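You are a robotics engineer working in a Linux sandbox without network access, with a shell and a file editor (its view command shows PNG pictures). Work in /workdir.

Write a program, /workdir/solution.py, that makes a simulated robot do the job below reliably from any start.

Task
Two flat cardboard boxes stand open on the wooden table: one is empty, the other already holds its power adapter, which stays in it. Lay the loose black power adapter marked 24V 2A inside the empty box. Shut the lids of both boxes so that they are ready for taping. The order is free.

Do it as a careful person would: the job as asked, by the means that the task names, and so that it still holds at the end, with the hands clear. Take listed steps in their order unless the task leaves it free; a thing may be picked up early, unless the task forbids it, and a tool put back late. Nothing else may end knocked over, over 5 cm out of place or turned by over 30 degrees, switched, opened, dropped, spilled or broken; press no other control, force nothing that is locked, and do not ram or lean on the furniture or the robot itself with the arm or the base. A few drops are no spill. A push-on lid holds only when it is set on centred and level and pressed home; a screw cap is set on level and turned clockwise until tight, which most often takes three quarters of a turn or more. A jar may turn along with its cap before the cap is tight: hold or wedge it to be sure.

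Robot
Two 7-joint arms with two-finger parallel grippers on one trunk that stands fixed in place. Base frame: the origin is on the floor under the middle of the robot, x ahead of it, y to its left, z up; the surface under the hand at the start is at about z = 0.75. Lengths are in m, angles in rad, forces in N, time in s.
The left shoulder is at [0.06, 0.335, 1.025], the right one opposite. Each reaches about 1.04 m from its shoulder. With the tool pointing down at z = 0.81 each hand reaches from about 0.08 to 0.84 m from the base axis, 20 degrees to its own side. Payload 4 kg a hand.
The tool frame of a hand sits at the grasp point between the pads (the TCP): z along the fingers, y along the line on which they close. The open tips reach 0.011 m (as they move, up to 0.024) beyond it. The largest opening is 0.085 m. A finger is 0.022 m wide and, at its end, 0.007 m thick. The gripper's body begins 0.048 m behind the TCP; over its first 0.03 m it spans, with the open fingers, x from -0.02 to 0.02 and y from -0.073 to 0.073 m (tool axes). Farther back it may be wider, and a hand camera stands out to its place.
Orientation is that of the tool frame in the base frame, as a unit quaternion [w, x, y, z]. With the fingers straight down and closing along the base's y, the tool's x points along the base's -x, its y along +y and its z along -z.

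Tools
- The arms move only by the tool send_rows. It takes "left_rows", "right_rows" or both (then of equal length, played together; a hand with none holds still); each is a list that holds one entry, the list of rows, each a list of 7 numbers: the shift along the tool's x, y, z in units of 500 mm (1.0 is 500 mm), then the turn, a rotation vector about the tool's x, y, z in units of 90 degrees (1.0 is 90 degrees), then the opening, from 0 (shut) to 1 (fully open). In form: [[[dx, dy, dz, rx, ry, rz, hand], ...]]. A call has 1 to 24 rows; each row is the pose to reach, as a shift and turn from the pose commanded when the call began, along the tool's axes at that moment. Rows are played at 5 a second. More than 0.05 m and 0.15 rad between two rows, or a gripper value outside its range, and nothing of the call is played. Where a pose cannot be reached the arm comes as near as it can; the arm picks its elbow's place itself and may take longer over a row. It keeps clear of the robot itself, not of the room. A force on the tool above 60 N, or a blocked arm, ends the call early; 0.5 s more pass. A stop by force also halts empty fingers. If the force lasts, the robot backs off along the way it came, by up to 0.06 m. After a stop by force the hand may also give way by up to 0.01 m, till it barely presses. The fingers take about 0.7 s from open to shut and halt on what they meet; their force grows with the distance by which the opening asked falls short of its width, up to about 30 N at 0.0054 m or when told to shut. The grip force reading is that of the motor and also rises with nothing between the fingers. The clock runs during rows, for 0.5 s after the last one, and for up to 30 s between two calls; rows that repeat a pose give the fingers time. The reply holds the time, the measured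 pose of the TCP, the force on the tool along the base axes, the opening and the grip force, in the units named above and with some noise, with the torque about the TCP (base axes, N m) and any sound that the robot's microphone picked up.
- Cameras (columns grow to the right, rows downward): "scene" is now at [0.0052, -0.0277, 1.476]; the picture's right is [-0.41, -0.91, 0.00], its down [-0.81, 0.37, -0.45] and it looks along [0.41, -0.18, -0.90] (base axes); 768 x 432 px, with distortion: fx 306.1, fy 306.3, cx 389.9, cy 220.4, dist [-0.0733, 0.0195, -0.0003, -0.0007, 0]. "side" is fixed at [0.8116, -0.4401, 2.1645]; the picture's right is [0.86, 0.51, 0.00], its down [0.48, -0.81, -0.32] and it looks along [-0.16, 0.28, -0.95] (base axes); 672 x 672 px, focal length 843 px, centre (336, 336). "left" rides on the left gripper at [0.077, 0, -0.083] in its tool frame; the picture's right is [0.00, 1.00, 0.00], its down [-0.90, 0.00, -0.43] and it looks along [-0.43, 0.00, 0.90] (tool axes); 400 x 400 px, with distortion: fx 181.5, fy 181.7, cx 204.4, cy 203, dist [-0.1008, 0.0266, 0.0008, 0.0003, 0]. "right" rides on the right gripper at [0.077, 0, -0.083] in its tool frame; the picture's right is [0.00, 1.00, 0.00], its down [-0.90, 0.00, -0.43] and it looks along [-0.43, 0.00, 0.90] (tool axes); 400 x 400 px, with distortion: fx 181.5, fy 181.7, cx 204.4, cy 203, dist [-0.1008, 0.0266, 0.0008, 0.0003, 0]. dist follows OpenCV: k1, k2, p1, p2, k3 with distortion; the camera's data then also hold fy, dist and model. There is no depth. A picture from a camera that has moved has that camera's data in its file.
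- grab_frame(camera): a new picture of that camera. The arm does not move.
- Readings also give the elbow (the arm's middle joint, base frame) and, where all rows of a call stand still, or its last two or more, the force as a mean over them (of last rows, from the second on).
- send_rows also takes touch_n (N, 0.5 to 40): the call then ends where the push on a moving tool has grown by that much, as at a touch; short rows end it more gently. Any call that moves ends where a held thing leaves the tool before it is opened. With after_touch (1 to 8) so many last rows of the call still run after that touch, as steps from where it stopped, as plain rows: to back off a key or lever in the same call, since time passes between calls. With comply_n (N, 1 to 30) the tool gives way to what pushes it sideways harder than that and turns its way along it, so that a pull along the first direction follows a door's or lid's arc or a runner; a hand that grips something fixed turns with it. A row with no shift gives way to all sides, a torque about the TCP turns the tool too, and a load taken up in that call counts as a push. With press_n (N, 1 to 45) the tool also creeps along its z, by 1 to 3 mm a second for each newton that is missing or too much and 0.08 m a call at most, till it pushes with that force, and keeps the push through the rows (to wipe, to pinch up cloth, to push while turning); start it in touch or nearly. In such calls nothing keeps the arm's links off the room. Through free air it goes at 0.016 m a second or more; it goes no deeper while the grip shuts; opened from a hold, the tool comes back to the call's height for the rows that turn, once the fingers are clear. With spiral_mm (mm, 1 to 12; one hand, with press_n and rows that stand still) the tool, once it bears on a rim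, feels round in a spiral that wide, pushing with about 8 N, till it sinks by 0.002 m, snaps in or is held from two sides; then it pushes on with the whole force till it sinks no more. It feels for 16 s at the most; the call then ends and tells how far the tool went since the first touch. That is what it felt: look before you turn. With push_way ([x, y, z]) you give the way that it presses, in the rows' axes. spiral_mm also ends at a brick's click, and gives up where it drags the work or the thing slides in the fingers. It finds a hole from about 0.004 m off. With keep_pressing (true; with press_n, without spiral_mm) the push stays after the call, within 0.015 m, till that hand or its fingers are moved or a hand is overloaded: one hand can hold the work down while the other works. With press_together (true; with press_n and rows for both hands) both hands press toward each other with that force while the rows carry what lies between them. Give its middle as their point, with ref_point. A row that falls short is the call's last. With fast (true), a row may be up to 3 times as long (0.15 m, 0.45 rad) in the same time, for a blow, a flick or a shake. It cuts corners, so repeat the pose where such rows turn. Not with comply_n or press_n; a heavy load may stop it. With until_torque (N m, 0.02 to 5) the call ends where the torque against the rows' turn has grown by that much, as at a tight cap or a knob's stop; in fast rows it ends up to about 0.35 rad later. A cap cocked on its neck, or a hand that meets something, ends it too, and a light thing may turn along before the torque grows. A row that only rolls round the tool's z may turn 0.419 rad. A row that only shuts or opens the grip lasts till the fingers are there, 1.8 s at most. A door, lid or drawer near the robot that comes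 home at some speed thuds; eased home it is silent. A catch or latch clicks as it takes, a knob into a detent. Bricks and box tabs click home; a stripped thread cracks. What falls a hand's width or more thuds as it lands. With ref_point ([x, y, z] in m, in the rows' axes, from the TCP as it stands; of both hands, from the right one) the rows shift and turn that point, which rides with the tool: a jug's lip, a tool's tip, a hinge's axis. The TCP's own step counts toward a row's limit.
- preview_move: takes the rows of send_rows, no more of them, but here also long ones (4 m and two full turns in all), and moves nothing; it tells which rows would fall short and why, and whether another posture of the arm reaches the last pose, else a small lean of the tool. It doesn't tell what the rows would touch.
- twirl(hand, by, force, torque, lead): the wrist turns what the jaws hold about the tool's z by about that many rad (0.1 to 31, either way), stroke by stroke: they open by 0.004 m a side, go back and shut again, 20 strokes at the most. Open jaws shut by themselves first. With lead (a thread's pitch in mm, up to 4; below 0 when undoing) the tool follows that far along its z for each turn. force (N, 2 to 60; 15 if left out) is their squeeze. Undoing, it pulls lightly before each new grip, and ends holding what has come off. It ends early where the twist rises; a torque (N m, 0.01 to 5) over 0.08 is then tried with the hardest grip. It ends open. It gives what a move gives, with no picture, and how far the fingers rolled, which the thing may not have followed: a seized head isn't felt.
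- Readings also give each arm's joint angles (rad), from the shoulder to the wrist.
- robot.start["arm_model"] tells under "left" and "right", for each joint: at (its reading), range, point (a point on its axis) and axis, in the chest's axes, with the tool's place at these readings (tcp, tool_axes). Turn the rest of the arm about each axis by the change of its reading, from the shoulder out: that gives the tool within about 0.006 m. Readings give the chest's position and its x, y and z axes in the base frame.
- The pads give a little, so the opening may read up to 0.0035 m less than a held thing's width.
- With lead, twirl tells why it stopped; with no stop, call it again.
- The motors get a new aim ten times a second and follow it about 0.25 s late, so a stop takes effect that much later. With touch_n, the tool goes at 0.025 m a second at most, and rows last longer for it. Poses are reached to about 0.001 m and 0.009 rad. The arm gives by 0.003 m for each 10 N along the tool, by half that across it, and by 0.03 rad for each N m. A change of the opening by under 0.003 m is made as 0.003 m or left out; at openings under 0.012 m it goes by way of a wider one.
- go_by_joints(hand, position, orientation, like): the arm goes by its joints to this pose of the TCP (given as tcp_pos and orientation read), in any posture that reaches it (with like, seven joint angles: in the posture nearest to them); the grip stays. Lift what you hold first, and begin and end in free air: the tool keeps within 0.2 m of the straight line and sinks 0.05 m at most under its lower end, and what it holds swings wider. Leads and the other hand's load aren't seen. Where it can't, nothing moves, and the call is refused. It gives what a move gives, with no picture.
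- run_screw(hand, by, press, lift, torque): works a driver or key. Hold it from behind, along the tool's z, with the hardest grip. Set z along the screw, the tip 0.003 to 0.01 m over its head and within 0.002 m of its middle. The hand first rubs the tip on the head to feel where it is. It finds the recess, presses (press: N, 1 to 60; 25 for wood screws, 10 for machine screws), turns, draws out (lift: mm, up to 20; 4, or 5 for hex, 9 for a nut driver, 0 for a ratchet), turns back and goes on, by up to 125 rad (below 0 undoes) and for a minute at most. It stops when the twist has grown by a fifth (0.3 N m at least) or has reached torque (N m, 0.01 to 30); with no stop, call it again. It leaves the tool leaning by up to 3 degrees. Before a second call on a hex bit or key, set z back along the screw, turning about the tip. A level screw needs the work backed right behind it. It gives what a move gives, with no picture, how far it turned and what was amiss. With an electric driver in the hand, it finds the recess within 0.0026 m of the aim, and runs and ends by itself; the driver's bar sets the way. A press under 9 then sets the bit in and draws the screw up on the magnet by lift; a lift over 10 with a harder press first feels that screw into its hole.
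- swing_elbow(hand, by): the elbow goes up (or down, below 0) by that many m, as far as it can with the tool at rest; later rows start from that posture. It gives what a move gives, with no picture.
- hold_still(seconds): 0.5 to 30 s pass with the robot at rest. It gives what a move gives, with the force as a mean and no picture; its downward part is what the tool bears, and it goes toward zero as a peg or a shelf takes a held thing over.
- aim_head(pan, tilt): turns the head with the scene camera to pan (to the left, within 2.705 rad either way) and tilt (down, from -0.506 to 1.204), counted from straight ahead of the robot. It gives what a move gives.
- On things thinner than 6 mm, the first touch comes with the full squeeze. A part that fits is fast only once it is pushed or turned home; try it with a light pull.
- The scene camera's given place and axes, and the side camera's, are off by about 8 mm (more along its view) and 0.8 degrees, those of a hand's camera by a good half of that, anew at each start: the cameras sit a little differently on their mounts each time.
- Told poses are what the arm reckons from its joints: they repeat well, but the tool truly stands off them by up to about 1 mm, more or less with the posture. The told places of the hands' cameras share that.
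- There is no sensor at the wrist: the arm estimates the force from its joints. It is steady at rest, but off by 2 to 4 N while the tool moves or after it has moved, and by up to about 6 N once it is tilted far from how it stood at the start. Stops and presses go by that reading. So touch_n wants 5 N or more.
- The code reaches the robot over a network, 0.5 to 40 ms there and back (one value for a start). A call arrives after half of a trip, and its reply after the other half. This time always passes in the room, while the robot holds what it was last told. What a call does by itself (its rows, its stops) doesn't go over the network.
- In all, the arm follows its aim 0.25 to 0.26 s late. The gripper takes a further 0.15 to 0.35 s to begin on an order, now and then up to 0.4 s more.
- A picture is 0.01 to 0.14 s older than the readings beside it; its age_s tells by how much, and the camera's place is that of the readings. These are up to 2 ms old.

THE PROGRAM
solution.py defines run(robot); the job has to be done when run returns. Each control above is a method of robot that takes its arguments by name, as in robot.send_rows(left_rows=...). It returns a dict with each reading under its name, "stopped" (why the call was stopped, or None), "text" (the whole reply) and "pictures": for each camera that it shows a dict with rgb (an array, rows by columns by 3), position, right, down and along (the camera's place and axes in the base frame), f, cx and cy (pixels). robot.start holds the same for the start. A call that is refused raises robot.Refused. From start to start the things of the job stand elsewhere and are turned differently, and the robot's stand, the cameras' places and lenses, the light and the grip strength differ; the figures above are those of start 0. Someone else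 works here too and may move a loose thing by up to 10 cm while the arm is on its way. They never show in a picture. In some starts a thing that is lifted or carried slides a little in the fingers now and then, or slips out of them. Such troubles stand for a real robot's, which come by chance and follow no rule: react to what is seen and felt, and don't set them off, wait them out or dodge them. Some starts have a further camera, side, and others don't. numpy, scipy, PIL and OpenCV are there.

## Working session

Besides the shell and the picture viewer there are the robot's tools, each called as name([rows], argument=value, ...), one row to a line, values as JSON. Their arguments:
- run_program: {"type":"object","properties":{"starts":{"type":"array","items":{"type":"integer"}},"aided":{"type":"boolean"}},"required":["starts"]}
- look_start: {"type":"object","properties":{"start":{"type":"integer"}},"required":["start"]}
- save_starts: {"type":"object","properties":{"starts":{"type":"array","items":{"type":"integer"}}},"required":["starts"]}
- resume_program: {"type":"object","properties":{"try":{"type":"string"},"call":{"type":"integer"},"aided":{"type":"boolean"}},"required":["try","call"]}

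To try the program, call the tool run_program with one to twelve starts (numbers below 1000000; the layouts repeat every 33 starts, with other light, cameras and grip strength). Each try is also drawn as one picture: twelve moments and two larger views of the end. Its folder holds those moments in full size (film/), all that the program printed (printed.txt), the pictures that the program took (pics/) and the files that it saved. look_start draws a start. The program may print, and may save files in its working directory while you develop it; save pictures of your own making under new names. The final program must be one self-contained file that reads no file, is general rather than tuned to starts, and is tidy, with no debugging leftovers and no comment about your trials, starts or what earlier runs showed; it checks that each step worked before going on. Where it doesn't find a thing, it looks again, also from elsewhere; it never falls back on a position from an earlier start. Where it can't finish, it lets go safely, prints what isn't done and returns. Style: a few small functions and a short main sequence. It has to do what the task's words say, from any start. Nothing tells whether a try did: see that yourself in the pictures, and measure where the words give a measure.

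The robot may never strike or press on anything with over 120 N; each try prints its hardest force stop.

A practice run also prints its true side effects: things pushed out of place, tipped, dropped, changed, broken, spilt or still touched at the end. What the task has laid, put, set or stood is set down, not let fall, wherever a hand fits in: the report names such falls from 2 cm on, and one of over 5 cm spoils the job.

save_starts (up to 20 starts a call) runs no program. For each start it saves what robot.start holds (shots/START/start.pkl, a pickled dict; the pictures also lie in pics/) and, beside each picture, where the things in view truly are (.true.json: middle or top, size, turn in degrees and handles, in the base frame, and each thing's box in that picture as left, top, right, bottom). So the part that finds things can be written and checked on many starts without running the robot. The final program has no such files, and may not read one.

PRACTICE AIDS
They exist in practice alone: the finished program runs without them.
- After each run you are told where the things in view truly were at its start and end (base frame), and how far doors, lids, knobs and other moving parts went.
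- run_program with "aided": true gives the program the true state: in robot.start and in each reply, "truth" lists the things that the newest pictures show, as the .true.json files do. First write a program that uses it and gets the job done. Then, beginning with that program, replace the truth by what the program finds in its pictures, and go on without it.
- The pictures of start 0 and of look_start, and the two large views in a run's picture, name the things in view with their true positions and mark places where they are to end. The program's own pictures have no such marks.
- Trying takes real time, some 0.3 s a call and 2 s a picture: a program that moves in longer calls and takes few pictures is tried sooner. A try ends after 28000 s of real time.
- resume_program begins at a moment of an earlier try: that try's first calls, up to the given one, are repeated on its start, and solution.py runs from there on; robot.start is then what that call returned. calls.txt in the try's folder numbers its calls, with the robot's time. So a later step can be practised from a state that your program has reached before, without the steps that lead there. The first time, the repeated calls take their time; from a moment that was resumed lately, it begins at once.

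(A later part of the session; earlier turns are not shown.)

```bash
cd /workdir && ls && ls dev && cat dev/main.py
```

```text
dev
pics
runs
shots
solution.py
start0
summ.py
aided.py
base.py
clear.py
data.py
debug.py
e1.py
ed.py
edge.py
h1.py
h2.py
h3.py
h4.py
lay.py
main.py
main_v2.py
marg.py
mont.py
motion.py
ov.py
rep.py
screen.py
sheet.py
show.py
slips.py
undef.py
vis.py
vis2.py
"""Lays the loose adapter in the empty box and shuts the lids of both boxes.

A place is (x, y, yaw) on the table; a box's yaw points from its middle to its hinge.
A pose is (position, axes) of a tool. Things are found by fitting their shapes to pictures.
"""
import itertools

import cv2
import numpy as np
from scipy.ndimage import map_coordinates
from scipy.spatial.transform import Rotation

UP = np.array([0.0, 0.0, 1.0])
COMPASS = np.radians(np.arange(0, 360, 10))
TABLE = 0.75
WORKSPACE = np.array([[0.35, -0.5], [0.95, 0.5]])
TRAVEL_Z = TABLE + 0.23
ADAPTER_SIZE = np.array([0.118, 0.052, 0.031])
BOX_SIZE = np.array([0.114, 0.192, 0.047])
LID_ANGLE = np.radians(95)

SHOULDERS = {"left": np.array([0.06, 0.335, 1.025]), "right": np.array([0.06, -0.335, 1.025])}
USUAL_POSTURE = [0.2, 0.8, -0.4, 1.0, 0.3, 1.45, 0.0]
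ARM_REACH = 0.72  # shoulder to wrist
HAND_LENGTH = 0.31  # wrist to TCP
FULL_GAP = 0.085
TIP = 0.024  # shut fingertips beyond the TCP
# Lowest and highest corners, in tool axes, of the room taken by fingers, knuckles, gripper body and camera.
HAND_ROOM = np.array([[[-0.02, -0.055, -0.3], [0.02, 0.055, 0.025]],
                      [[-0.03, -0.075, -0.3], [0.03, 0.075, -0.04]],
                      [[-0.06, -0.06, -0.3], [0.06, 0.06, -0.075]],
                      [[0.0, -0.04, -0.3], [0.11, 0.04, -0.06]]])
# The way into a box past its lid and tuck flap: height over its floor, shift to its front, roll in degrees.
ENTRY = [(0.17, 0.010, 6), (0.11, 0.010, 8), (0.075, 0.010, 11), (0.045, 0.007, 13), (0.025, 0.002, 10), (0.003, 0.002, 6)]
PITCHES = np.radians([0, 10, -10, 20, 30])


class Unfinished(Exception):
    """A step of the job could not be done."""


# ---------------------------------------------------------------- geometry

def flat(angle):
    return np.array([np.cos(angle), np.sin(angle), 0.0])


def turn(vector):
    return Rotation.from_rotvec(vector).as_matrix()


def wrap(angle, period=2 * np.pi):
    return (angle + period / 2) % period - period / 2


def above(place, height=0.0):
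    return np.r_[place[:2], TABLE + height]


def distance(a, b):
    return np.linalg.norm(a[..., :2] - b[:2], axis=-1)


def facing_like(place, other):
    """The place, half turned if that brings its yaw nearer to the other's."""
    return np.r_[place[:2], other[2] + wrap(place[2] - other[2], np.pi)]


def frames(places):
    """Origins and axes of things standing at these places."""
    places = np.atleast_2d(places)
    return places * [1, 1, 0] + TABLE * UP, turn(places[:, 2:] * UP)


def placed(points, origins, axes):
    return origins[:, None] + points @ axes.transpose(0, 2, 1)


def swing(a, b):
    """Rotation vector of the shortest turn from direction a to direction b."""
    axis = np.cross(a, b)
    sine = np.linalg.norm(axis)
    return axis * np.arctan2(sine, a @ b) / max(sine, 1e-9)


def downward(heading):
    """Tool axes with the fingers down and the camera on the side of this heading."""
    return np.column_stack([flat(heading), flat(heading - np.pi / 2), -UP])


def subdivide(poses, step):
    way = []
    for (start, start_axes), (end, end_axes) in zip(poses, poses[1:]):
        twist = Rotation.from_matrix(end_axes @ start_axes.T).as_rotvec()
        count = int(max(np.linalg.norm(end - start) / step, np.linalg.norm(twist) / 0.13)) + 1
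        way += [(start + (end - start) * k, turn(twist * k) @ start_axes) for k in np.arange(1, count + 1) / count]
    return way


# ---------------------------------------------------------------- seeing

class Shape:
    """Rectangles (corner, side, side) of one material, with points on their edges and just inside them."""

    def __init__(self, faces, material, spacing, least_match=0.0):
        self.material, self.least_match = material, least_match
        faces = np.array(faces, float)
        self.corners = faces[:, 0]
        normals = np.cross(faces[:, 1], faces[:, 2])
        normals /= np.linalg.norm(normals, axis=1)[:, None]
        self.to_face = np.linalg.inv(np.stack([faces[:, 1], faces[:, 2], normals], axis=2))
        edges, skin = [], []
        for corner, *sides in faces:
            for a, b in (sides, sides[::-1]):
                count = int(np.linalg.norm(a) / spacing) + 1
                inset = 0.006 / np.linalg.norm(b)
                for k in (np.arange(count) + 0.5) / count:
                    edges += [np.r_[corner + k * a + j * b, a / np.linalg.norm(a)] for j in (0, 1)]
                    skin += [corner + k * a + j * b for j in (inset, 1 - inset)]
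        edges = np.unique(np.round(edges, 5), axis=0)
        self.points, self.tangents, self.skin = edges[:, :3], edges[:, 3:], np.array(skin)

    def visible(self, eyes):
        """For each eye, which edge points no face of the shape hides."""
        point, eye = (np.einsum("kij,nkj->ink", self.to_face, q[:, None] - self.corners).astype(np.float32)
                      for q in (self.points, eyes))
        point, eye = point[:, None], eye[:, :, None]
        hit = point[:2] + (eye[:2] - point[:2]) * point[2] / (point[2] - eye[2] + 1e-12)
        return ~((point[2] * np.sign(eye[2]) < -1e-3) & (abs(hit - 0.5) < 0.5).all(0)).any(-1)


def cuboid(size, foot=(0, 0, 0)):
    """The six faces, the top one last, of a cuboid with the middle of its underside at `foot`."""
    x, y, z = np.diag(size)
    low = foot - (x + y) / 2
    return [(low, x, y), (low, x, z), (low + y, x, z), (low, y, z), (low + x, y, z), (low + z, x, y)]


def open_lid():
    """The faces of a standing lid and of its tuck flap."""
    hinge = BOX_SIZE * [0.5, -0.5, 1]
    span, along, inward = np.diag([-1, 1, -1]) @ turn([0, LID_ANGLE, 0]).T
    return [(hinge, BOX_SIZE[0] * span, BOX_SIZE[1] * along),
            (hinge + 0.106 * span + 0.012 * along, 0.018 * inward, (BOX_SIZE[1] - 0.024) * along)]


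OPEN_BOX = Shape(cuboid(BOX_SIZE)[:5] + open_lid(), "card", 0.02, 0.32)
BOX_BODY = Shape(cuboid(BOX_SIZE), "card", 0.01, 0.35)
ADAPTER = Shape(cuboid(ADAPTER_SIZE), "black", 0.015, 0.5)
ADAPTER_ON_EDGE = Shape(cuboid(ADAPTER_SIZE[[0, 2, 1]]), "black", 0.015, 0.5)
OPEN_PADS = Shape([face for y in (0.04575, -0.04575) for face in cuboid([0.022, 0.0065, 0.035], (0, y, -0.0265))],
                  "black", 0.003)


def ramp(value, low, high):
    return np.clip((value - low) / (high - low), 0, 1)


def climb(score, start, steps):
    """Refines three numbers from coarse to fine; gives the best score and the numbers."""
    around = np.array(list(itertools.product((0, -1, 1), repeat=3))) * steps
    for slack, scale in ((2, 1), (2, 1), (1, 0.5), (1, 0.5), (0, 0.25), (0, 0.25), (0, 0.12), (0, 0.12), (0, 0.06)):
        tries = start + around * scale
        values = score(tries, slack)
        start = tries[values.argmax()]
    return values.max(), start


class View:
    """A picture with its camera's data, maps of its materials and maps of its edges by direction."""

    def __init__(self, picture):
        self.camera = picture
        self.position = np.array(picture["position"])
        self.axes = np.column_stack([picture["right"], picture["down"], picture["along"]])
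        rgb = cv2.GaussianBlur(picture["rgb"].astype(np.float32), (0, 0), 0.9) + 4
        redness = np.log(rgb[..., 0] / rgb[..., 2])
        warmth = redness - np.percentile(redness, 10)
        light = rgb[..., 0] / np.percentile(rgb[..., 0], 70)
        wood = ramp(warmth, 1.0, 1.2)
        black = cv2.dilate(ramp(warmth, 0.32, 0.16) * ramp(light, 0.8, 0.5), np.ones((7, 7)))
        card_or_hidden = np.maximum(ramp(warmth, 0.2, 0.35) - wood, 0.6 * black)
        self.materials = {"wood": wood, "black": black, "card": card_or_hidden}
        features = np.dstack([np.tanh(redness / 2), 0.15 * np.log(rgb.sum(2))])
        gx, gy = (cv2.Sobel(features, -1, *order, scale=1 / 8) for order in ((1, 0), (0, 1)))
        angles = np.linspace(0, np.pi, 12, endpoint=False, dtype=np.float32)
        across = np.array([np.linalg.norm(gy * np.cos(a) - gx * np.sin(a), axis=2) for a in angles])
        strength = np.maximum(across - np.roll(across, 6, axis=0), 0)
        self.edges = [np.array([cv2.blur(cv2.dilate(s / (s + 0.02), np.ones((n, n))), (n, n)) for s in strength])
                      for n in (1, 3, 5)]

    def project(self, points):
        local = (points - self.position) @ self.axes
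        depth = np.maximum(local[..., 2], 0.01)
        x, y = local[..., 0] / depth, local[..., 1] / depth
        k1, k2, p1, p2, k3 = self.camera["dist"]
        r2 = x * x + y * y
        gain = 1 + r2 * (k1 + r2 * (k2 + r2 * k3))
        return (self.camera["cy"] + self.camera["fy"] * (y * gain + p1 * (r2 + 2 * y * y) + 2 * p2 * x * y),
                self.camera["cx"] + self.camera["f"] * (x * gain + p2 * (r2 + 2 * x * x) + 2 * p1 * x * y))

    def cover(self, material, points, places):
        """For each place, the share of a thing's points that fall on this material."""
        return map_coordinates(self.materials[material], self.project(placed(points, *frames(places))), order=1).mean(1)

    def edge_match(self, shape, origins, axes, slack):
        seen = shape.visible(np.einsum("nj,nji->ni", self.position - origins, axes))
        row, column = self.project(placed(shape.points, origins, axes))
        next_row, next_column = self.project(placed(shape.points + 0.002 * shape.tangents, origins, axes))
        direction = np.round(np.arctan2(next_row - row, next_column - column) * 12 / np.pi) % 12
        support = map_coordinates(self.edges[slack], (direction, row, column), order=1, cval=0.3)
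        return (seen * support).sum(1) / seen.sum(1)

    def fits(self, shape, centre, radius, count):
        """Up to `count` pairs of match and place for the shape within `radius` of `centre`, best first."""
        def match(places, slack):
            return self.edge_match(shape, *frames(places), slack) + self.cover(shape.material, shape.skin, places) - 1

        step = min(0.012, 0.03 * (self.position[2] - TABLE))
        span = step * np.arange(-int(radius / step), int(radius / step) + 1)
        places = np.array(list(itertools.product(centre[0] + span, centre[1] + span, [0])))
        places = places[(distance(places, centre) <= radius) & (self.cover(shape.material, shape.skin[::7], places) > 0.08)]
        if len(places):
            places = (places[:, None] + COMPASS[:, None] * UP).reshape(-1, 3)
            places = places[self.cover(shape.material, shape.skin[::7], places) > 0.7]
        values = np.array([v for i in range(0, len(places), 1000) for v in match(places[i:i + 1000], 2)])
        found = []
        while len(places) and len(found) < count:
            seed = places[values.argmax()]
            found.append(climb(match, seed, [step / 2, step / 2, 0.06]))
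            unlike = (distance(places, seed) > 0.03) | (abs(wrap(places[:, 2] - seed[2])) > 0.4)
            places, values = places[unlike], values[unlike]
        return sorted(found, key=lambda fit: -fit[0])

    def find(self, shape, centre, radius):
        """The shape's place near `centre`, or None if it isn't there."""
        return next((place for match, place in self.fits(shape, centre, radius, 5) if match > shape.least_match), None)

    def confirm(self, shape, place, radius):
        """The refined place of a thing that may be partly hidden, or None if it fits best elsewhere."""
        for _, seen in self.fits(shape, place, radius, 5)[:1]:
            seen = facing_like(seen, place)
            if distance(seen, place) < 0.014 and abs(seen[2] - place[2]) < 0.15:
                return seen
        return None

    def mount_error(self, point, axes):
        """How far, in tool axes, a hand's camera sits off its told place, judged by the open fingertips."""
        def match(errors, slack):
            return self.edge_match(OPEN_PADS, point - errors @ axes.T, np.tile(axes, (len(errors), 1, 1)), slack)

        grid = np.array(list(itertools.product(np.linspace(-0.015, 0.015, 13), repeat=3)))
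        return climb(match, grid[match(grid, 2).argmax()], 0.002)[1]


# ---------------------------------------------------------------- moving

class Arm:
    def __init__(self, robot, side):
        self.robot, self.side, self.shoulder = robot, side, SHOULDERS[side]
        self.reply, self.gap, self.parked, self.clicked = robot.start, FULL_GAP, False, False
        self.mount_errors = [View(robot.start["pictures"][side]).mount_error(*self.pose())]

    def read(self, name):
        return self.reply[f"{self.side}_{name}"]

    def pose(self):
        return np.array(self.read("tcp_pos")), Rotation.from_quat(np.roll(self.read("orientation"), -1)).as_matrix()

    def holds_adapter(self):
        return self.gap == 0 and abs(self.read("finger_gap") - ADAPTER_SIZE[1]) < 0.005

    def bearing(self, point):
        return np.arctan2(point[1] - self.shoulder[1], point[0] - self.shoulder[0])

    def lean(self, point, axes, ahead=0.0):
        """Least turn about a point `ahead` of the TCP that brings the wrist within reach."""
        ray, length = point - self.shoulder, HAND_LENGTH + ahead
        far = np.linalg.norm(ray)
        allowed = np.arccos(np.clip((far ** 2 + length ** 2 - ARM_REACH ** 2) / (2 * far * length), -1, 1))
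        whole = swing(axes[:, 2], ray)
        return whole * max(0.0, 1 - allowed / np.linalg.norm(whole))

    def reachable(self, point, axes, ahead=0.0):
        axes = turn(self.lean(point, axes, ahead)) @ axes
        return point - ahead * axes[:, 2], axes

    def tilt_and_spin(self, point, axes):
        """The tool's tilt from plumb, and its spin, which is 0 in the middle of the last joint's range."""
        tilt = swing(-UP, axes[:, 2])
        x = turn(-tilt) @ axes[:, 0]
        return tilt, wrap(np.arctan2(x[1], x[0]) - self.bearing(point))

    def awkwardness(self, point, axes, obstacles):
        """How much a pose overtaxes the reach, winds or folds the wrist and crowds the obstacle points."""
        spin = abs(self.tilt_and_spin(point, axes)[1])
        fold = max(0.0, -axes[:, 2] @ flat(self.bearing(point)) - 0.35)
        local = ((obstacles - point) @ axes)[:, None]
        crowding = np.minimum(local - HAND_ROOM[:, 0], HAND_ROOM[:, 1] - local).min(2).max(initial=0)
        return np.linalg.norm(self.lean(point, axes)) + max(0.001 * spin, spin - 2.6) + fold + 20 * crowding

    def move(self, poses, step=0.04, **options):
        """Goes through the poses, `step` metres a row; tells whether it got to the last one."""
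        while poses:
            start, start_axes = self.pose()
            way = subdivide([(start, start_axes)] + poses, step)
            way, poses = way[:24], way[24:]
            rows = [np.r_[(point - start) @ start_axes / 0.5, Rotation.from_matrix(start_axes.T @ axes).as_rotvec() / (np.pi / 2),
< truncated lines 344-420 >
...obot.grab_frame(camera="scene")["pictures"]["scene"])

    def look_at(self, spot):
        """Looks down on the spot with the handiest arm; gives the arm and its view."""
        spot = np.clip(spot[:2], *WORKSPACE)
        arm = min(self.arms, key=lambda arm: max(distance(spot, arm.shoulder), 0.65) + 0.01 * arm.parked)
        self.park(but=arm)
        arm.gap = FULL_GAP
        return arm, arm.look_at(spot, arm.bearing(spot))

    def spots_to_search(self, *shapes):
        """Where the head sees something like one of the shapes, then spots all over the table."""
        for pan in (0.0, -0.4, 0.4):
            view = self.survey(pan)
            for shape in shapes:
                spots = [place for _, place in view.fits(shape, WORKSPACE.mean(0), 0.65, 20)]
                yield from [p for i, p in enumerate(spots) if all(distance(p, q) > 0.08 for q in spots[:i])][:4]
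        yield from np.array(list(itertools.product((0.45, 0.65, 0.85), (-0.4, -0.2, 0.0, 0.2, 0.4))))


# ---------------------------------------------------------------- finding the things

def box_offsets(adapter, box):
    """The adapter's edge points, counted from the box's middle toward its hinge and along it."""
    return ((placed(ADAPTER.points, *frames(adapter))[0] - above(box)) @ turn(box[2] * UP))[:, :2]


def is_packed(adapter, box):
    """Whether the whole adapter is within the box's walls and leaves room for the tuck flap."""
    offsets = box_offsets(adapter, box)
    return (abs(offsets) < BOX_SIZE[:2] / 2 + 0.004).all() and offsets[:, 0].min() > 0.012 - BOX_SIZE[0] / 2


def is_over(adapter, box):
    return (abs(box_offsets(adapter, box).mean(0)) < BOX_SIZE[:2] / 2).all()


def find_boxes(body):
    """The places of the empty and of the full open box."""
    boxes = {}
    for spot in body.spots_to_search(OPEN_BOX):
        if all(distance(spot, box) > 0.08 for box in boxes.values()):
            view = body.look_at(spot)[1]
            box = view.find(OPEN_BOX, spot, 0.14)
            if box is not None and distance(box, spot) > 0.04:
                view = body.look_at(box)[1]
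                box = view.find(OPEN_BOX, box, 0.12)
            if box is not None:
                boxes.setdefault("empty" if view.find(ADAPTER, box, 0.05) is None else "full", box)
        if len(boxes) == 2:
            return boxes["empty"], boxes["full"]
    raise Unfinished("an empty and a full open box were not both found")


def inspect_box(body, box):
    """Looks at a box, if need be from several sides; gives the arm used, the box's place and whether it is open."""
    for shift in ((0, 0), (-0.07, 0), (0, 0.07), (0, -0.07)):
        arm, view = body.look_at(box[:2] + shift)
        place = view.find(OPEN_BOX, box, 0.12)
        if place is not None:
            return arm, place, True
        place = view.find(BOX_BODY, box, 0.05)
        if place is not None and abs(wrap(place[2] - box[2], np.pi)) < 0.5:
            return arm, facing_like(place, box), False
    raise Unfinished("a box is no longer to be seen")


def find_adapter(body, full_box, last_seen=()):
    """The place of the adapter that doesn't belong to the full box, and whether it stands on edge."""
    shapes = ADAPTER, ADAPTER_ON_EDGE
    for spot in itertools.chain(last_seen, body.spots_to_search(*shapes)):
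        if distance(spot, full_box) > 0.06:
            view = body.look_at(spot)[1]
            fits = [(match, place, shape is ADAPTER_ON_EDGE)
                    for shape in shapes for match, place in view.fits(shape, spot, 0.2, 8)
                    if match > shape.least_match and distance(place, full_box) > 0.06]
            if fits:
                return max(fits, key=lambda fit: fit[0])[1:]
    raise Unfinished("the loose adapter was not found")


# ---------------------------------------------------------------- packing

def grasp_pose(place, pitch):
    """Tool pose that holds an adapter lying at the place, pitched about the jaws' line."""
    axes = downward(place[2]) @ turn([0, pitch, 0])
    return above(place, 0.011 + 0.012 * abs(pitch)) - 0.021 * axes[:, 2] + flat(place[2]) * 0.008 * np.tan(pitch), axes


def entry_poses(box, side, pitch):
    """Tool poses that bring a held adapter down to the box's floor, turned by `side` from the box's yaw."""
    point, axes = grasp_pose(box + side * UP, pitch)
    poses = []
    for lift, shift, roll in ENTRY:
        rolled = turn(np.radians(roll) * flat(box[2] - np.pi / 2))
        poses.append((above(box, 0.003 + lift) - shift * flat(box[2]) + rolled @ (point - above(box)), rolled @ axes))
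    return poses


def landing_poses(place, pitch):
    """Tool poses that bring a held adapter straight down to the table."""
    point, axes = grasp_pose(place, pitch)
    return [(point + 0.1 * UP, axes), (point, axes)]


def outlines(boxes):
    return np.reshape([placed(OPEN_BOX.points, *frames(box)) for box in boxes], (-1, 3))


def plan_entry(arm, pitch, box, full_box):
    """The cost and the turn from the box's yaw of the better of the two ways to lay the adapter in."""
    return min((max(arm.awkwardness(*pose, outlines([full_box])) for pose in entry_poses(box, side, pitch)[3:]), side)
               for side in (np.pi / 2, -np.pi / 2))


def choose_hold(body, adapter, box, full_box):
    """The arm, pitch and place to grip, whether the hand has room there, and whether that hold also suits the box."""
    holds = list(itertools.product(body.arms, PITCHES, (adapter, adapter + np.pi * UP)))
    picking = np.array([arm.awkwardness(*grasp_pose(place, pitch), outlines([box, full_box])) + 0.05 * abs(pitch)
                        for arm, pitch, place in holds])
    laying = np.array([plan_entry(arm, pitch, box, full_box)[0] for arm, pitch, _ in holds])
    direct = (picking + laying).min() < picking.min() + laying.min() + 0.08
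    return *holds[np.argmin(picking + laying if direct else picking)], picking.min() < 0.08, direct


def free_place(view):
    """A clear place on the table within easy reach of both arms."""
    places = np.array(list(itertools.product(np.linspace(0.36, 0.66, 11), np.linspace(-0.24, 0.24, 17), [0])))
    patch = np.array(list(itertools.product(np.linspace(-0.1, 0.1, 9), np.linspace(-0.09, 0.09, 9), [0])))
    return places[np.argmax(view.cover("wood", patch, places) - 0.1 * distance(places, places.mean(0)))]


def drag_goal(adapter, box, obstacles):
    """Where to drag the adapter: to the middle of the box if it is over the box, or else into the open."""
    if is_over(adapter, box):
        return box
    return max((adapter + 0.06 * flat(heading) for heading in COMPASS),
               key=lambda spot: min(distance(obstacles, spot).min(), 0.12) - 0.2 * distance(spot, WORKSPACE.mean(0)))


def drag(arm, adapter, goal, obstacles):
    """Presses the shut fingertips on an adapter that can't be gripped and slides it to the goal."""
    poses = [arm.reachable(above(adapter, ADAPTER_SIZE[2]), turn(tilt * flat(side)) @ downward(heading), TIP)
             for tilt, side, heading in itertools.product((0.2, 0.4), COMPASS[::3], COMPASS[::2])]
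    point, axes = min(poses, key=lambda pose: arm.awkwardness(*pose, obstacles) + 0.02 * pose[1][2, 2])
    arm.gap = 0
    if arm.travel(*arm.reachable(point + 0.05 * UP, axes)) and not arm.feel([(point - 0.015 * UP, axes)]):
        arm.move([arm.pose()] * 4 + [(arm.pose()[0] + above(goal) - above(adapter), axes)], 0.004, press_n=10)


def leaning_pose(adapter, side, angle, back=0.0):
    """Tool pose that leans an adapter, standing on edge, over to one side; `back` draws the fingers off it."""
    axes = downward(adapter[2])
    across = side * ADAPTER_SIZE[2] / 2 * axes[:, 1]
    rolled = turn(side * angle * axes[:, 0])
    return above(adapter, 0.002) + across + rolled @ ((0.03 + TIP + back) * UP - across), rolled @ axes


def lay_flat(body, adapter, obstacles):
    """Grips an adapter that stands on edge, leans it well past its balance and slips the fingers off it."""
    ways = itertools.product(body.arms, (adapter, adapter + np.pi * UP), (1, -1))
    arm, adapter, side = min(ways, key=lambda way: way[0].awkwardness(*leaning_pose(*way[1:], 0.75), obstacles))
    body.park(but=arm)
    arm.gap = FULL_GAP
    if arm.travel(*arm.reachable(*leaning_pose(adapter, side, 0.0))):
        arm.grip(0)
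        arm.feel([arm.reachable(*leaning_pose(adapter, side, angle)) for angle in (0.25, 0.5, 0.75)], 15)
        arm.grip(ADAPTER_SIZE[2] + 0.008)
        arm.move([arm.reachable(*leaning_pose(adapter, side, 0.75, back=0.04))], 0.005)


def pick(arm, adapter, pitch):
    """Comes down in two stages, making sure at each that the adapter is still there; tells whether it was gripped."""
    arm.gap = FULL_GAP
    for lift in (0.09, 0.0):
        point, axes = grasp_pose(adapter, pitch)
        pose = arm.reachable(point + lift * UP, axes)
        arrived = arm.travel(*pose) if lift else arm.feel([arm.reachable(point + 0.04 * UP, axes), pose])
        adapter = arm.view().confirm(ADAPTER, adapter, 0.05) if arrived else None
        if adapter is None:
            return False
    arm.grip(0)
    gripped = arm.holds_adapter()
    if not gripped:
        arm.grip(FULL_GAP)
    arm.move([arm.reachable(np.r_[point[:2], TRAVEL_Z], axes)], 0.02)
    return gripped


def lay_down(arm, poses, leeway=0.018):
    """Feels its way down the poses, lets go if the adapter rests within `leeway` of their end, and backs out."""
    way = [arm.reachable(*pose) for pose in poses]
    if arm.holds_adapter() and arm.travel(*way[0]):
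        arm.feel(way[1:])
        height = arm.pose()[0][2]
        if height < way[-1][0][2] + leeway and arm.holds_adapter():
            arm.grip(ADAPTER_SIZE[1] + 0.006)
        arm.move([pose for pose in way[::-1] if pose[0][2] > height], 0.01)


def lay_in_box(arm, box, full_box, pitch):
    """Looks past the held adapter to make sure that the box is still there, and lays the adapter in."""
    side = plan_entry(arm, pitch, box, full_box)[1]
    view = arm.look_at(above(box) - 0.08 * flat(box[2]) - 0.04 * flat(box[2] + side), box[2] + side)
    box = view.confirm(OPEN_BOX, box, 0.12) if arm.holds_adapter() else None
    if box is not None:
        lay_down(arm, entry_poses(box, side, pitch))


def carry(body, arm, pitch, direct, adapter, box, full_box):
    """Brings the adapter into the box, or else to where it can be held better; tells whether it was gripped."""
    rest = adapter if direct else free_place(body.survey())
    try:
        gripped = pick(arm, adapter, pitch)
        if direct and arm.holds_adapter():
            lay_in_box(arm, box, full_box, pitch)
        return gripped
    finally:
        lay_down(arm, landing_poses(rest, pitch))
        if arm.holds_adapter():
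            lay_down(arm, landing_poses(free_place(body.survey()), pitch), leeway=np.inf)


def bring_on(body, adapter, box, full_box, stuck):
    """Carries the adapter or, if it can't be gripped, drags it; tells whether a grip was missed."""
    arm, pitch, adapter, has_room, direct = choose_hold(body, adapter, box, full_box)
    body.park(but=arm)
    if has_room and not stuck and not is_over(adapter, box):
        return not carry(body, arm, pitch, direct, adapter, box, full_box)
    obstacles = outlines([box, full_box])
    drag(arm, adapter, drag_goal(adapter, box, obstacles), obstacles)
    return False


def pack(body, box, full_box):
    """Moves the loose adapter until it is seen lying in the box; gives the box's place."""
    adapter, on_edge = find_adapter(body, full_box)
    missed_at = None
    for _ in range(16):
        if on_edge:
            lay_flat(body, adapter, outlines([box, full_box]))
        else:
            stuck = missed_at is not None and distance(adapter, missed_at) < 0.008
            missed_at = adapter if bring_on(body, adapter, box, full_box, stuck) else None
        last_seen = [arm.pose()[0] for arm in body.arms if not arm.parked] + [adapter]
        box = inspect_box(body, box)[1]
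        adapter, on_edge = find_adapter(body, full_box, last_seen)
        if is_packed(adapter, box) and not on_edge:
            return box
    raise Unfinished("the adapter could not be laid in the box")


# ---------------------------------------------------------------- shutting

def lid_pose(arm, box, along, degrees, clear=0.012):
    """Pose of the shut fingertips, `clear` behind the outer part of a lid that stands at this angle."""
    out, angle = flat(box[2]), np.radians(degrees)
    hinge = above(box, 0.048) + 0.055 * out + along * np.cross(UP, out)
    span, normal = UP * np.sin(angle) - out * np.cos(angle), UP * np.cos(angle) + out * np.sin(angle)
    return arm.reachable(hinge + 0.095 * span + clear * normal, downward(arm.bearing(hinge)), 0.012)


def push_lid_home(arm, box, force, open_boxes):
    """Swings the lid down from behind and presses it; tells whether it was felt level with the rim."""
    obstacles = outlines(open_boxes)
    along = min((0, 0.03, -0.03, 0.06, -0.06), key=lambda along: 40 * along ** 2 + max(
        arm.awkwardness(*lid_pose(arm, box, along, 90, clear), obstacles) for clear in (0.06, 0.03)))
    arm.gap = 0
    if not arm.travel(*lid_pose(arm, box, along, 90, 0.06)):
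        return False
    arc = [lid_pose(arm, box, along, degrees) for degrees in range(90, 0, -10)]
    touched = not arm.feel(arc + [lid_pose(arm, box, along, 0, 0.0)], force)
    point, axes = arm.pose()
    fingertip = point[2] - abs(axes[2]) @ [0.011, 0.007, TIP]
    arm.move([arm.reachable(point + 0.05 * UP, axes)])
    return touched and abs(fingertip - TABLE - BOX_SIZE[2]) < 0.006


def shut(body, box, open_boxes):
    """Shuts a lid until it is seen down and has clicked, or has twice been felt level."""
    arm, box, _ = inspect_box(body, box)
    felt_level = 0
    for force in (12, 20, 20, 20):
        arm.clicked = False
        felt_level += push_lid_home(arm, box, force, open_boxes)
        home = arm.clicked or felt_level >= 2
        arm, box, stands_open = inspect_box(body, box)
        if home and not stands_open:
            return
    raise Unfinished("a lid would not stay shut")


def attempt(work, step, body, *arguments):
    """Gives the step's result, or says what is left undone and gives None."""
    try:
        return step(body, *arguments)
    except (Unfinished, body.robot.Refused) as reason:
        print(f"Not done: {work} ({reason}).")
        return None


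def run(robot):
    body = Body(robot)
    boxes = attempt("the whole job", find_boxes, body)
    if boxes:
        empty_box, full_box = boxes
        box = attempt("packing and shutting the empty box", pack, body, empty_box, full_box)
        if box is not None:
            attempt("shutting the newly packed box", shut, body, box, [full_box])
        attempt("shutting the box that was already full", shut, body, full_box, [empty_box] if box is None else [])
    attempt("parking the arms", Body.park, body)
```

```bash
cd /workdir && cat dev/debug.py; echo ------; cat dev/h4.py; echo ------; cat dev/rep.py
```

```text
# ---- development logging
import pickle as _pk, time as _tm
_f=open('log.txt','w'); _TR={}; _SH=[]; _N='twenty-four volt two amp '
def _log(*a): _f.write(' '.join(map(str,a))+'\n'); _f.flush()
def _fmt(x):
    if isinstance(x,np.ndarray): return str(x.round(3)) if x.size<8 else '<arr>'
    if isinstance(x,(list,tuple)): return '('+','.join(map(_fmt,x[:4]))+')'
    if isinstance(x,Arm): return x.side
    if isinstance(x,(Body,View)): return '.'
    if isinstance(x,Shape): return [k for k,v in globals().items() if v is x][0]
    return f'{x:.3f}' if isinstance(x,(float,np.floating)) else str(x)
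def _trace(f):
    def g(*a,**k):
        _log('>',f.__name__,*map(_fmt,a)); r=f(*a,**k); _log('<',f.__name__,_fmt(r)); return r
    return g
for _n in 'find_boxes inspect_box find_adapter choose_hold free_place pick lay_down lay_in_box push_lid_home shut is_packed drag lay_flat'.split():
    if _n in globals(): globals()[_n]=_trace(globals()[_n])
Arm.untangle=_trace(Arm.untangle)
_fits=View.fits
def _fits2(self,shape,centre,radius,count):
    r=_fits(self,shape,centre,radius,count); _log('   fit',len(_SH)-1,_fmt(shape),_fmt(r[:2]))
    if _SH and r: _SH[-1]['fits'].append((_fmt(shape),r[0])); _SH[-1]['position']=self.position
    return r
View.fits=_fits2
class _Spy:
    def __init__(s,r): s.r=r; s.start=r.start; s.Refused=r.Refused; s.note(r.start)
    def note(s,rep):
        for t in rep.get('truth') or []: _TR[t['name']+('_top' if 'top' in t else '')]=t
    def __getattr__(s,n): return getattr(s.r,n)
    def grab_frame(s,camera):
        g=s.r.grab_frame(camera=camera); s.note(g); _SH.append(dict(cam=camera,pic=g['pictures'][camera],truth=dict(_TR),fits=[],reply={k:v for k,v in s.last.items() if k.startswith(camera)})); return g
    def send_rows(s,**k):
        r=s.last=s.r.send_rows(**k); s.note(r); h='left' if 'left_rows' in k else 'right'; t=''
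        if _TR:
            try: a=_TR[_N+'power adapter'];b=_TR[_N+'adapter box_top']; t=f"| ad {a['centre']} {a['yaw']} {a['tilt']} box {b['top'][:2]} {b['yaw']} lids {_TR[_N+'adapter box lid']['now']} {_TR['gashed adapter box lid']['now']}"
            except KeyError: pass
        _log(f"  t{r['clock']} {h[0]} {np.round(r[h+'_tcp_pos'],3)} q7 {r[h+'_joint angles'][6]:.1f} F{r[h+'_contact_force']} gap {r[h+'_finger_gap']}",k.get('touch_n',''),t,r.get('heard') or '',('STOP '+r['stopped'][:110]) if r['stopped'] else '')
        return r
_run=run
def run(robot):
    t=_tm.process_time()
    try: _run(_Spy(robot))
    finally: _pk.dump(_SH,open('shots.pkl','wb')); _log('cpu',_tm.process_time()-t)
------

# harness for resume_program: rebuild a full start
_run4=run
def run(robot):
    st=dict(robot.hold_still(seconds=0.5)); st['pictures']={c:robot.grab_frame(camera=c)['pictures'][c] for c in ('left','right')}
    robot.start=st; _run4(robot)
------
import sys,glob,re
for d in sorted(glob.glob(f'/workdir/runs/{sys.argv[1]}_*'),key=lambda d:int(d.split('start')[1])):
    t=open(d+'/log.txt').read(); L=[l for l in t.split('\n') if l.startswith('  t')]
    print(d.split('/')[-1],L[-1].split()[0],'picks',t.count('> pick'),'drops',t.count('left the tool'),'untangle',t.count('> untangle'),'drags',t.count('> drag')+t.count('> lay_flat'),'pushes',t.count('> push_lid'),'clicks',t.count('click'),'thuds',t.count('thud'),re.findall(r'< choose_hold (.*)',t)[:1],open(d+'/printed.txt').read().strip()[:40],L[-1].split('|')[1] if '|' in L[-1] else '')
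```

```bash
cd /workdir && sed -n 305,400p dev/main.py; ls runs | tail -8; tail -25 runs/032_start76/calls.txt | cut -c1-200 | head -40
```

```text
            start, start_axes = self.pose()
            way = subdivide([(start, start_axes)] + poses, step)
            way, poses = way[:24], way[24:]
            rows = [np.r_[(point - start) @ start_axes / 0.5, Rotation.from_matrix(start_axes.T @ axes).as_rotvec() / (np.pi / 2),
                          self.gap / FULL_GAP].tolist() for point, axes in way]
            self.reply = self.robot.send_rows(**{f"{self.side}_rows": [rows]}, **options)
            self.parked = False
            self.clicked |= "click" in str(self.reply.get("heard"))
            if self.reply["stopped"] or np.linalg.norm(self.pose()[0] - way[-1][0]) > 0.02:
                return False
        return True

    def feel(self, poses, force=8):
        """Moves slowly and stops at a touch."""
        return self.move(poses, 0.005, touch_n=force)

    def cross(self, goal, axes):
        """Rises over all that is on the table and goes over the goal without overwinding the wrist."""
        start, start_axes = self.pose()
        tilt, spin = self.tilt_and_spin(start, start_axes)
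        tilt *= ramp(start[2], TRAVEL_Z - 0.1, TRAVEL_Z)
        joint = self.read("joint angles")[6] * (1 if self.side == "right" else -1)
        first = np.r_[start[:2], max(start[2], TRAVEL_Z), tilt, joint + wrap(spin - joint)]
        last = np.hstack([goal[:2], max(goal[2], TRAVEL_Z), *self.tilt_and_spin(goal, axes)])
        count = int(max(distance(first, last) / 0.035, 2 * abs(last[6] - first[6]))) + 3
        way = [self.reachable(stage[:3], turn(stage[3:6]) @ downward(self.bearing(stage) + stage[6]))
               for stage in np.linspace(first, last, count)]
        return self.move(way + way[-1:])

    def untangle(self):
        """Takes the arm's usual posture, high over where the hand is."""
        point = above(np.clip(self.pose()[0][:2], *WORKSPACE), 0.33)
        point, axes = self.reachable(point, downward(self.bearing(point)))
        self.reply = self.robot.go_by_joints(hand=self.side, position=point.tolist(), like=USUAL_POSTURE,
                                             orientation=np.roll(Rotation.from_matrix(axes).as_quat(), 1).tolist())

    def travel(self, goal, axes):
        """Crosses the table, from another posture if the arm falls short, and sinks to the goal."""
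        arrived = self.cross(goal, axes)
        if not arrived and (not self.reply["stopped"] or "blocked" in self.reply["stopped"]):
            self.untangle()
            arrived = self.cross(goal, axes)
        return arrived and (goal[2] >= TRAVEL_Z or self.feel([(goal, axes)], 10))

    def grip(self, gap):
        self.gap = gap
        self.move([self.pose()] * 5)

    def park(self):
        if not self.parked:
            point = self.shoulder * [1, 1.15, 1] + [0.28, 0, 0.12]
            self.parked = self.travel(point, downward(self.bearing(point)))

    def view(self):
        view = View(self.robot.grab_frame(camera=self.side)["pictures"][self.side])
        if self.read("finger_gap") > FULL_GAP - 0.001:
            self.mount_errors.append(view.mount_error(*self.pose()))
        view.position += self.pose()[1] @ np.median(self.mount_errors, axis=0)
        return view

    def look_at(self, spot, heading):
        self.travel(*self.reachable(above(spot, 0.05) - 0.03 * flat(heading), downward(heading), 0.22))
        return self.view()


class Body:
    """The head and both arms, of which one works while the other is parked."""

    def __init__(self, robot):
        self.robot = robot
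        self.arms = [Arm(robot, side) for side in SHOULDERS]

    def park(self, but=None):
        for arm in self.arms:
            if arm is not but:
                arm.park()

    def survey(self, pan=0.0):
        self.park()
        self.robot.aim_head(pan=pan, tilt=0.85)
        return View(self.robot.grab_frame(camera="scene")["pictures"]["scene"])

    def look_at(self, spot):
        """Looks down on the spot with the handiest arm; gives the arm and its view."""
        spot = np.clip(spot[:2], *WORKSPACE)
        arm = min(self.arms, key=lambda arm: max(distance(spot, arm.shoulder), 0.65) + 0.01 * arm.parked)
        self.park(but=arm)
        arm.gap = FULL_GAP
        return arm, arm.look_at(spot, arm.bearing(spot))

    def spots_to_search(self, *shapes):
        """Where the head sees something like one of the shapes, then spots all over the table."""
        for pan in (0.0, -0.4, 0.4):
            view = self.survey(pan)
            for shape in shapes:
                spots = [place for _, place in view.fits(shape, WORKSPACE.mean(0), 0.65, 20)]
028_start76
029_start5
030_start76
031_start5
032_start76
033_start5
034_start76
035_start5
570 723.5 s send_rows
571 724.9 s send_rows
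572 724.9 s grab_frame
573 726.8 s send_rows
574 726.8 s grab_frame
575 728.2 s send_rows
576 728.9 s send_rows
577 728.9 s grab_frame
578 730.9 s send_rows
579 730.9 s grab_frame
580 732.3 s send_rows
581 732.3 s grab_frame
582 734.8 s send_rows
583 736.0 s send_rows
584 736.0 s grab_frame
585 738.4 s send_rows
586 739.6 s send_rows
587 739.7 s grab_frame
588 742.4 s send_rows
589 743.6 s send_rows
590 743.6 s grab_frame
591 746.1 s send_rows
592 747.3 s send_rows
593 747.3 s grab_frame
594 749.3 s send_rows
```

```bash
cd /workdir && cat dev/main.py dev/debug.py dev/h4.py > solution.py && sed -n 50,70p runs/032_start76/calls.txt && grep -n "STOP" runs/032_start76/log.txt | head -5 | cut -c1-330; sed -n 1,60p runs/032_start76/log.txt | cut -c1-200
```

```text
50 107.9 s send_rows
51 111.2 s send_rows
52 111.2 s grab_frame
53 115.0 s send_rows
54 119.5 s send_rows
55 124.8 s send_rows
56 127.7 s send_rows
57 130.0 s send_rows
58 132.5 s send_rows
59 134.4 s send_rows
60 138.5 s send_rows
61 139.9 s send_rows
62 139.9 s grab_frame
63 142.8 s send_rows
64 143.7 s send_rows
65 143.8 s grab_frame
66 145.1 s send_rows
67 146.0 s send_rows
68 146.0 s grab_frame
69 147.4 s send_rows
70 148.7 s send_rows
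733:  t696.7 l [ 0.497 -0.128  0.952] q7 -0.6 F[1.5, 5.4, -1.8] gap 0.0853  | ad [0.533, -0.128, 0.765] 145.0 180 box [0.661, 0.018] 82.0 lids 94.9 95.0  STOP stopped in row 5 (left hand): the arm was blocked; the commanded pose is now the measured one
> find_boxes .
  t72.6 l [0.34  0.385 1.145] q7 0.0 F[1.6, -1.1, 0.8] gap 0.0853  | ad [0.552, -0.102, 0.776] 145.0 90 box [0.661, 0.018] 82.0 lids 94.9 95.0  
  t74.9 r [ 0.34  -0.385  1.145] q7 0.1 F[1.2, -3.4, 2.1] gap 0.0853  | ad [0.552, -0.102, 0.776] 145.0 90 box [0.661, 0.018] 82.0 lids 94.9 95.0  
   fit 0 OPEN_BOX ((0.533,[0.684 0.03  1.441]),(0.480,[0.924 0.111 4.686]))
  t81.7 l [0.654 0.046 1.018] q7 -0.1 F[-1.2, 0.3, -0.5] gap 0.0853  | ad [0.552, -0.102, 0.776] 145.0 90 box [0.661, 0.018] 82.0 lids 94.9 95.0  
   fit 1 OPEN_BOX ((0.536,[0.661 0.02  1.426]),(0.190,[0.667 0.051 4.511]))
   fit 1 ADAPTER ()
  t84.6 l [0.818 0.138 1.005] q7 -0.0 F[-0.1, -0.6, -1.0] gap 0.0853  | ad [0.552, -0.102, 0.776] 145.0 90 box [0.661, 0.018] 82.0 lids 94.9 95.0  
   fit 2 OPEN_BOX ((0.481,[0.885 0.099 4.671]),(0.287,[0.886 0.098 1.526]))
  t86.6 l [0.791 0.127 1.009] q7 -0.0 F[1.0, -0.3, -0.1] gap 0.0853  | ad [0.552, -0.102, 0.776] 145.0 90 box [0.661, 0.018] 82.0 lids 94.9 95.0  
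   fit 3 OPEN_BOX ((0.518,[0.885 0.099 4.671]),(0.278,[0.885 0.101 1.541]))
   fit 3 ADAPTER ((0.775,[0.888 0.096 3.149]),(0.775,[0.888 0.096 0.007]))
< find_boxes ([0.661 0.02  1.426],[0.885 0.099 4.671])
> find_adapter . [0.885 0.099 4.671]
  t91.4 l [0.339 0.384 1.145] q7 0.0 F[0.4, -0.6, 0.8] gap 0.0853  | ad [0.552, -0.102, 0.776] 145.0 90 box [0.661, 0.018] 82.0 lids 94.9 95.0  
   fit 4 ADAPTER ((0.177,[ 0.543 -0.613  1.627]),(0.177,[ 0.543 -0.613  4.768]))
  t95.4 r [ 0.514 -0.489  1.018] q7 -0.2 F[-0.6, -2.5, 0.1] gap 0.0853  | ad [0.552, -0.102, 0.776] 145.0 90 box [0.661, 0.018] 82.0 lids 94.9 95.0  
   fit 5 ADAPTER ((0.056,[ 0.471 -0.797  4.207]),(0.056,[ 0.471 -0.797  1.066]))
   fit 5 ADAPTER_ON_EDGE ((0.021,[ 0.514 -0.789  5.748]),(0.021,[ 0.514 -0.789  2.607]))
  t98.5 r [ 0.34  -0.385  1.145] q7 0.1 F[0.1, -2.3, 1.1] gap 0.0853  | ad [0.552, -0.102, 0.776] 145.0 90 box [0.661, 0.018] 82.0 lids 94.9 95.0  
  t103.0 l [0.828 0.151 1.001] q7 -0.0 F[0.1, -0.5, -1.0] gap 0.0853  | ad [0.552, -0.102, 0.776] 145.0 90 box [0.661, 0.018] 82.0 lids 94.9 95.0  
   fit 6 ADAPTER ((0.736,[0.889 0.097 3.157]),(0.736,[0.889 0.097 0.015]))
   fit 6 ADAPTER_ON_EDGE ((0.509,[0.889 0.108 3.154]),(0.509,[0.889 0.108 0.012]))
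  t107.9 l [0.339 0.386 1.143] q7 0.0 F[0.3, -0.2, 0.4] gap 0.0853  | ad [0.552, -0.102, 0.776] 145.0 90 box [0.661, 0.018] 82.0 lids 94.9 95.0  
  t111.2 r [ 0.562 -0.11   1.019] q7 -0.3 F[0.3, -2.6, 2.8] gap 0.0853  | ad [0.552, -0.102, 0.776] 145.0 90 box [0.661, 0.018] 82.0 lids 94.9 95.0  
   fit 7 ADAPTER ((0.241,[ 0.546 -0.11   5.664]),(0.241,[ 0.546 -0.11   2.522]))
   fit 7 ADAPTER_ON_EDGE ((0.790,[ 0.553 -0.102  2.513]),(0.790,[ 0.553 -0.102  5.655]))
< find_adapter ([ 0.553 -0.102  2.513],True)
> choose_hold . [ 0.553 -0.102  2.513] [0.661 0.02  1.426] [0.885 0.099 4.671]
< choose_hold (left,0.000,[ 0.553 -0.102  5.655],True)
  t115.0 r [ 0.338 -0.384  1.144] q7 0.1 F[1.5, -2.8, 0.8] gap 0.0853  | ad [0.552, -0.102, 0.776] 145.0 90 box [0.661, 0.018] 82.0 lids 94.9 95.0  
> lay_flat left [ 0.553 -0.102  5.655] <arr>
  t119.5 l [ 0.552 -0.102  0.979] q7 -0.2 F[-0.9, -0.2, 0.1] gap 0.0853  | ad [0.552, -0.102, 0.776] 145.0 90 box [0.661, 0.018] 82.0 lids 94.9 95.0  
  t124.8 l [ 0.553 -0.103  0.861] q7 -0.3 F[-1.7, 0.3, 1.9] gap 0.0853 10 | ad [0.552, -0.102, 0.776] 145.0 90 box [0.661, 0.018] 82.0 lids 94.9 95.0  
  t127.7 l [ 0.553 -0.102  0.806] q7 -0.3 F[0.2, -0.6, 1.4] gap 0.0853 10 | ad [0.552, -0.102, 0.776] 145.0 90 box [0.661, 0.018] 82.0 lids 94.9 95.0  
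  t130.0 l [ 0.552 -0.102  0.807] q7 -0.3 F[0.4, 0.0, 3.6] gap 0.0313  | ad [0.551, -0.102, 0.776] 144.0 90 box [0.661, 0.018] 82.0 lids 94.9 95.0  
  t132.5 l [ 0.529 -0.135  0.802] q7 -0.5 F[-2.0, 0.3, 3.6] gap 0.0313 15 | ad [0.54, -0.118, 0.78] 144.0 133 box [0.661, 0.018] 82.0 lids 94.9 95.0  
  t134.4 l [ 0.528 -0.136  0.801] q7 -0.5 F[-1.4, 0.0, 2.3] gap 0.0393  | ad [0.538, -0.12, 0.779] 144.0 139 box [0.661, 0.018] 82.0 lids 94.9 95.0  
  t138.5 l [ 0.507 -0.161  0.838] q7 -0.4 F[-1.1, 0.5, 0.1] gap 0.0393  | ad [0.533, -0.128, 0.765] 145.0 180 box [0.661, 0.018] 82.0 lids 94.9 95.0  
< lay_flat None
> inspect_box . [0.661 0.02  1.426]
  t139.9 l [ 0.509 -0.164  0.874] q7 -0.4 F[-2.2, 0.4, 1.0] gap 0.0853  | ad [0.533, -0.128, 0.765] 145.0 180 box [0.661, 0.018] 82.0 lids 94.9 95.0  
   fit 8 OPEN_BOX ((0.458,[0.665 0.023 1.418]),(0.424,[0.682 0.14  4.582]))
< inspect_box (left,[0.665 0.023 1.418],True)
> find_adapter . [0.885 0.099 4.671] ([ 0.507 -0.161  0.838],[ 0.553 -0.102  2.513])
  t142.8 l [ 0.509 -0.164  0.874] q7 -0.4 F[-2.2, 0.2, 0.9] gap 0.0853  | ad [0.533, -0.128, 0.765] 145.0 180 box [0.661, 0.018] 82.0 lids 94.9 95.0  
  t143.7 r [ 0.339 -0.384  1.144] q7 0.1 F[0.8, -2.5, 1.3] gap 0.0853  | ad [0.533, -0.128, 0.765] 145.0 180 box [0.661, 0.018] 82.0 lids 94.9 95.0  
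   fit 9 ADAPTER ((0.356,[ 0.563 -0.18   0.858]),(0.356,[ 0.563 -0.18   3.999]))
   fit 9 ADAPTER_ON_EDGE ((0.335,[ 0.559 -0.2    0.853]),(0.335,[ 0.559 -0.2    3.995]))
  t145.1 l [ 0.509 -0.164  0.874] q7 -0.4 F[-2.3, 0.5, 0.9] gap 0.0853  | ad [0.533, -0.128, 0.765] 145.0 180 box [0.661, 0.018] 82.0 lids 94.9 95.0  
  t146.0 r [ 0.339 -0.384  1.144] q7 0.1 F[0.8, -2.6, 1.1] gap 0.0853  | ad [0.533, -0.128, 0.765] 145.0 180 box [0.661, 0.018] 82.0 lids 94.9 95.0  
   fit 10 ADAPTER ((0.352,[ 0.562 -0.182  0.855]),(0.352,[ 0.562 -0.182  3.997]))
   fit 10 ADAPTER_ON_EDGE ((0.340,[ 0.559 -0.2    0.847]),(0.340,[ 0.559 -0.2    3.988]))
  t147.4 l [ 0.509 -0.164  0.874] q7 -0.4 F[-2.1, 0.4, 0.8] gap 0.0853  | ad [0.533, -0.128, 0.765] 145.0 180 box [0.661, 0.018] 82.0 lids 94.9 95.0  
  t148.7 r [ 0.34  -0.386  1.144] q7 0.1 F[2.1, -2.1, 0.7] gap 0.0853  | ad [0.533, -0.128, 0.765] 145.0 180 box [0.661, 0.018] 82.0 lids 94.9 95.0  
   fit 11 ADAPTER ((0.402,[ 0.668 -0.234  3.433]),(0.402,[ 0.668 -0.234  0.291]))
  t151.1 l [ 0.509 -0.164  0.874] q7 -0.4 F[-2.1, 0.5, 0.9] gap 0.0853  | ad [0.533, -0.128, 0.765] 145.0 180 box [0.661, 0.018] 82.0 lids 94.9 95.0  
  t152.0 r [ 0.339 -0.386  1.144] q7 0.1 F[2.1, -2.2, 0.7] gap 0.0853  | ad [0.533, -0.128, 0.765] 145.0 180 box [0.661, 0.018] 82.0 lids 94.9 95.0  
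   fit 12 ADAPTER ((0.358,[ 0.56  -0.18   0.873]),(0.358,[ 0.56  -0.18   4.014]))
   fit 12 ADAPTER_ON_EDGE ((0.360,[ 0.56  -0.198  3.991]),(0.360,[ 0.56  -0.198  0.85 ]))
```

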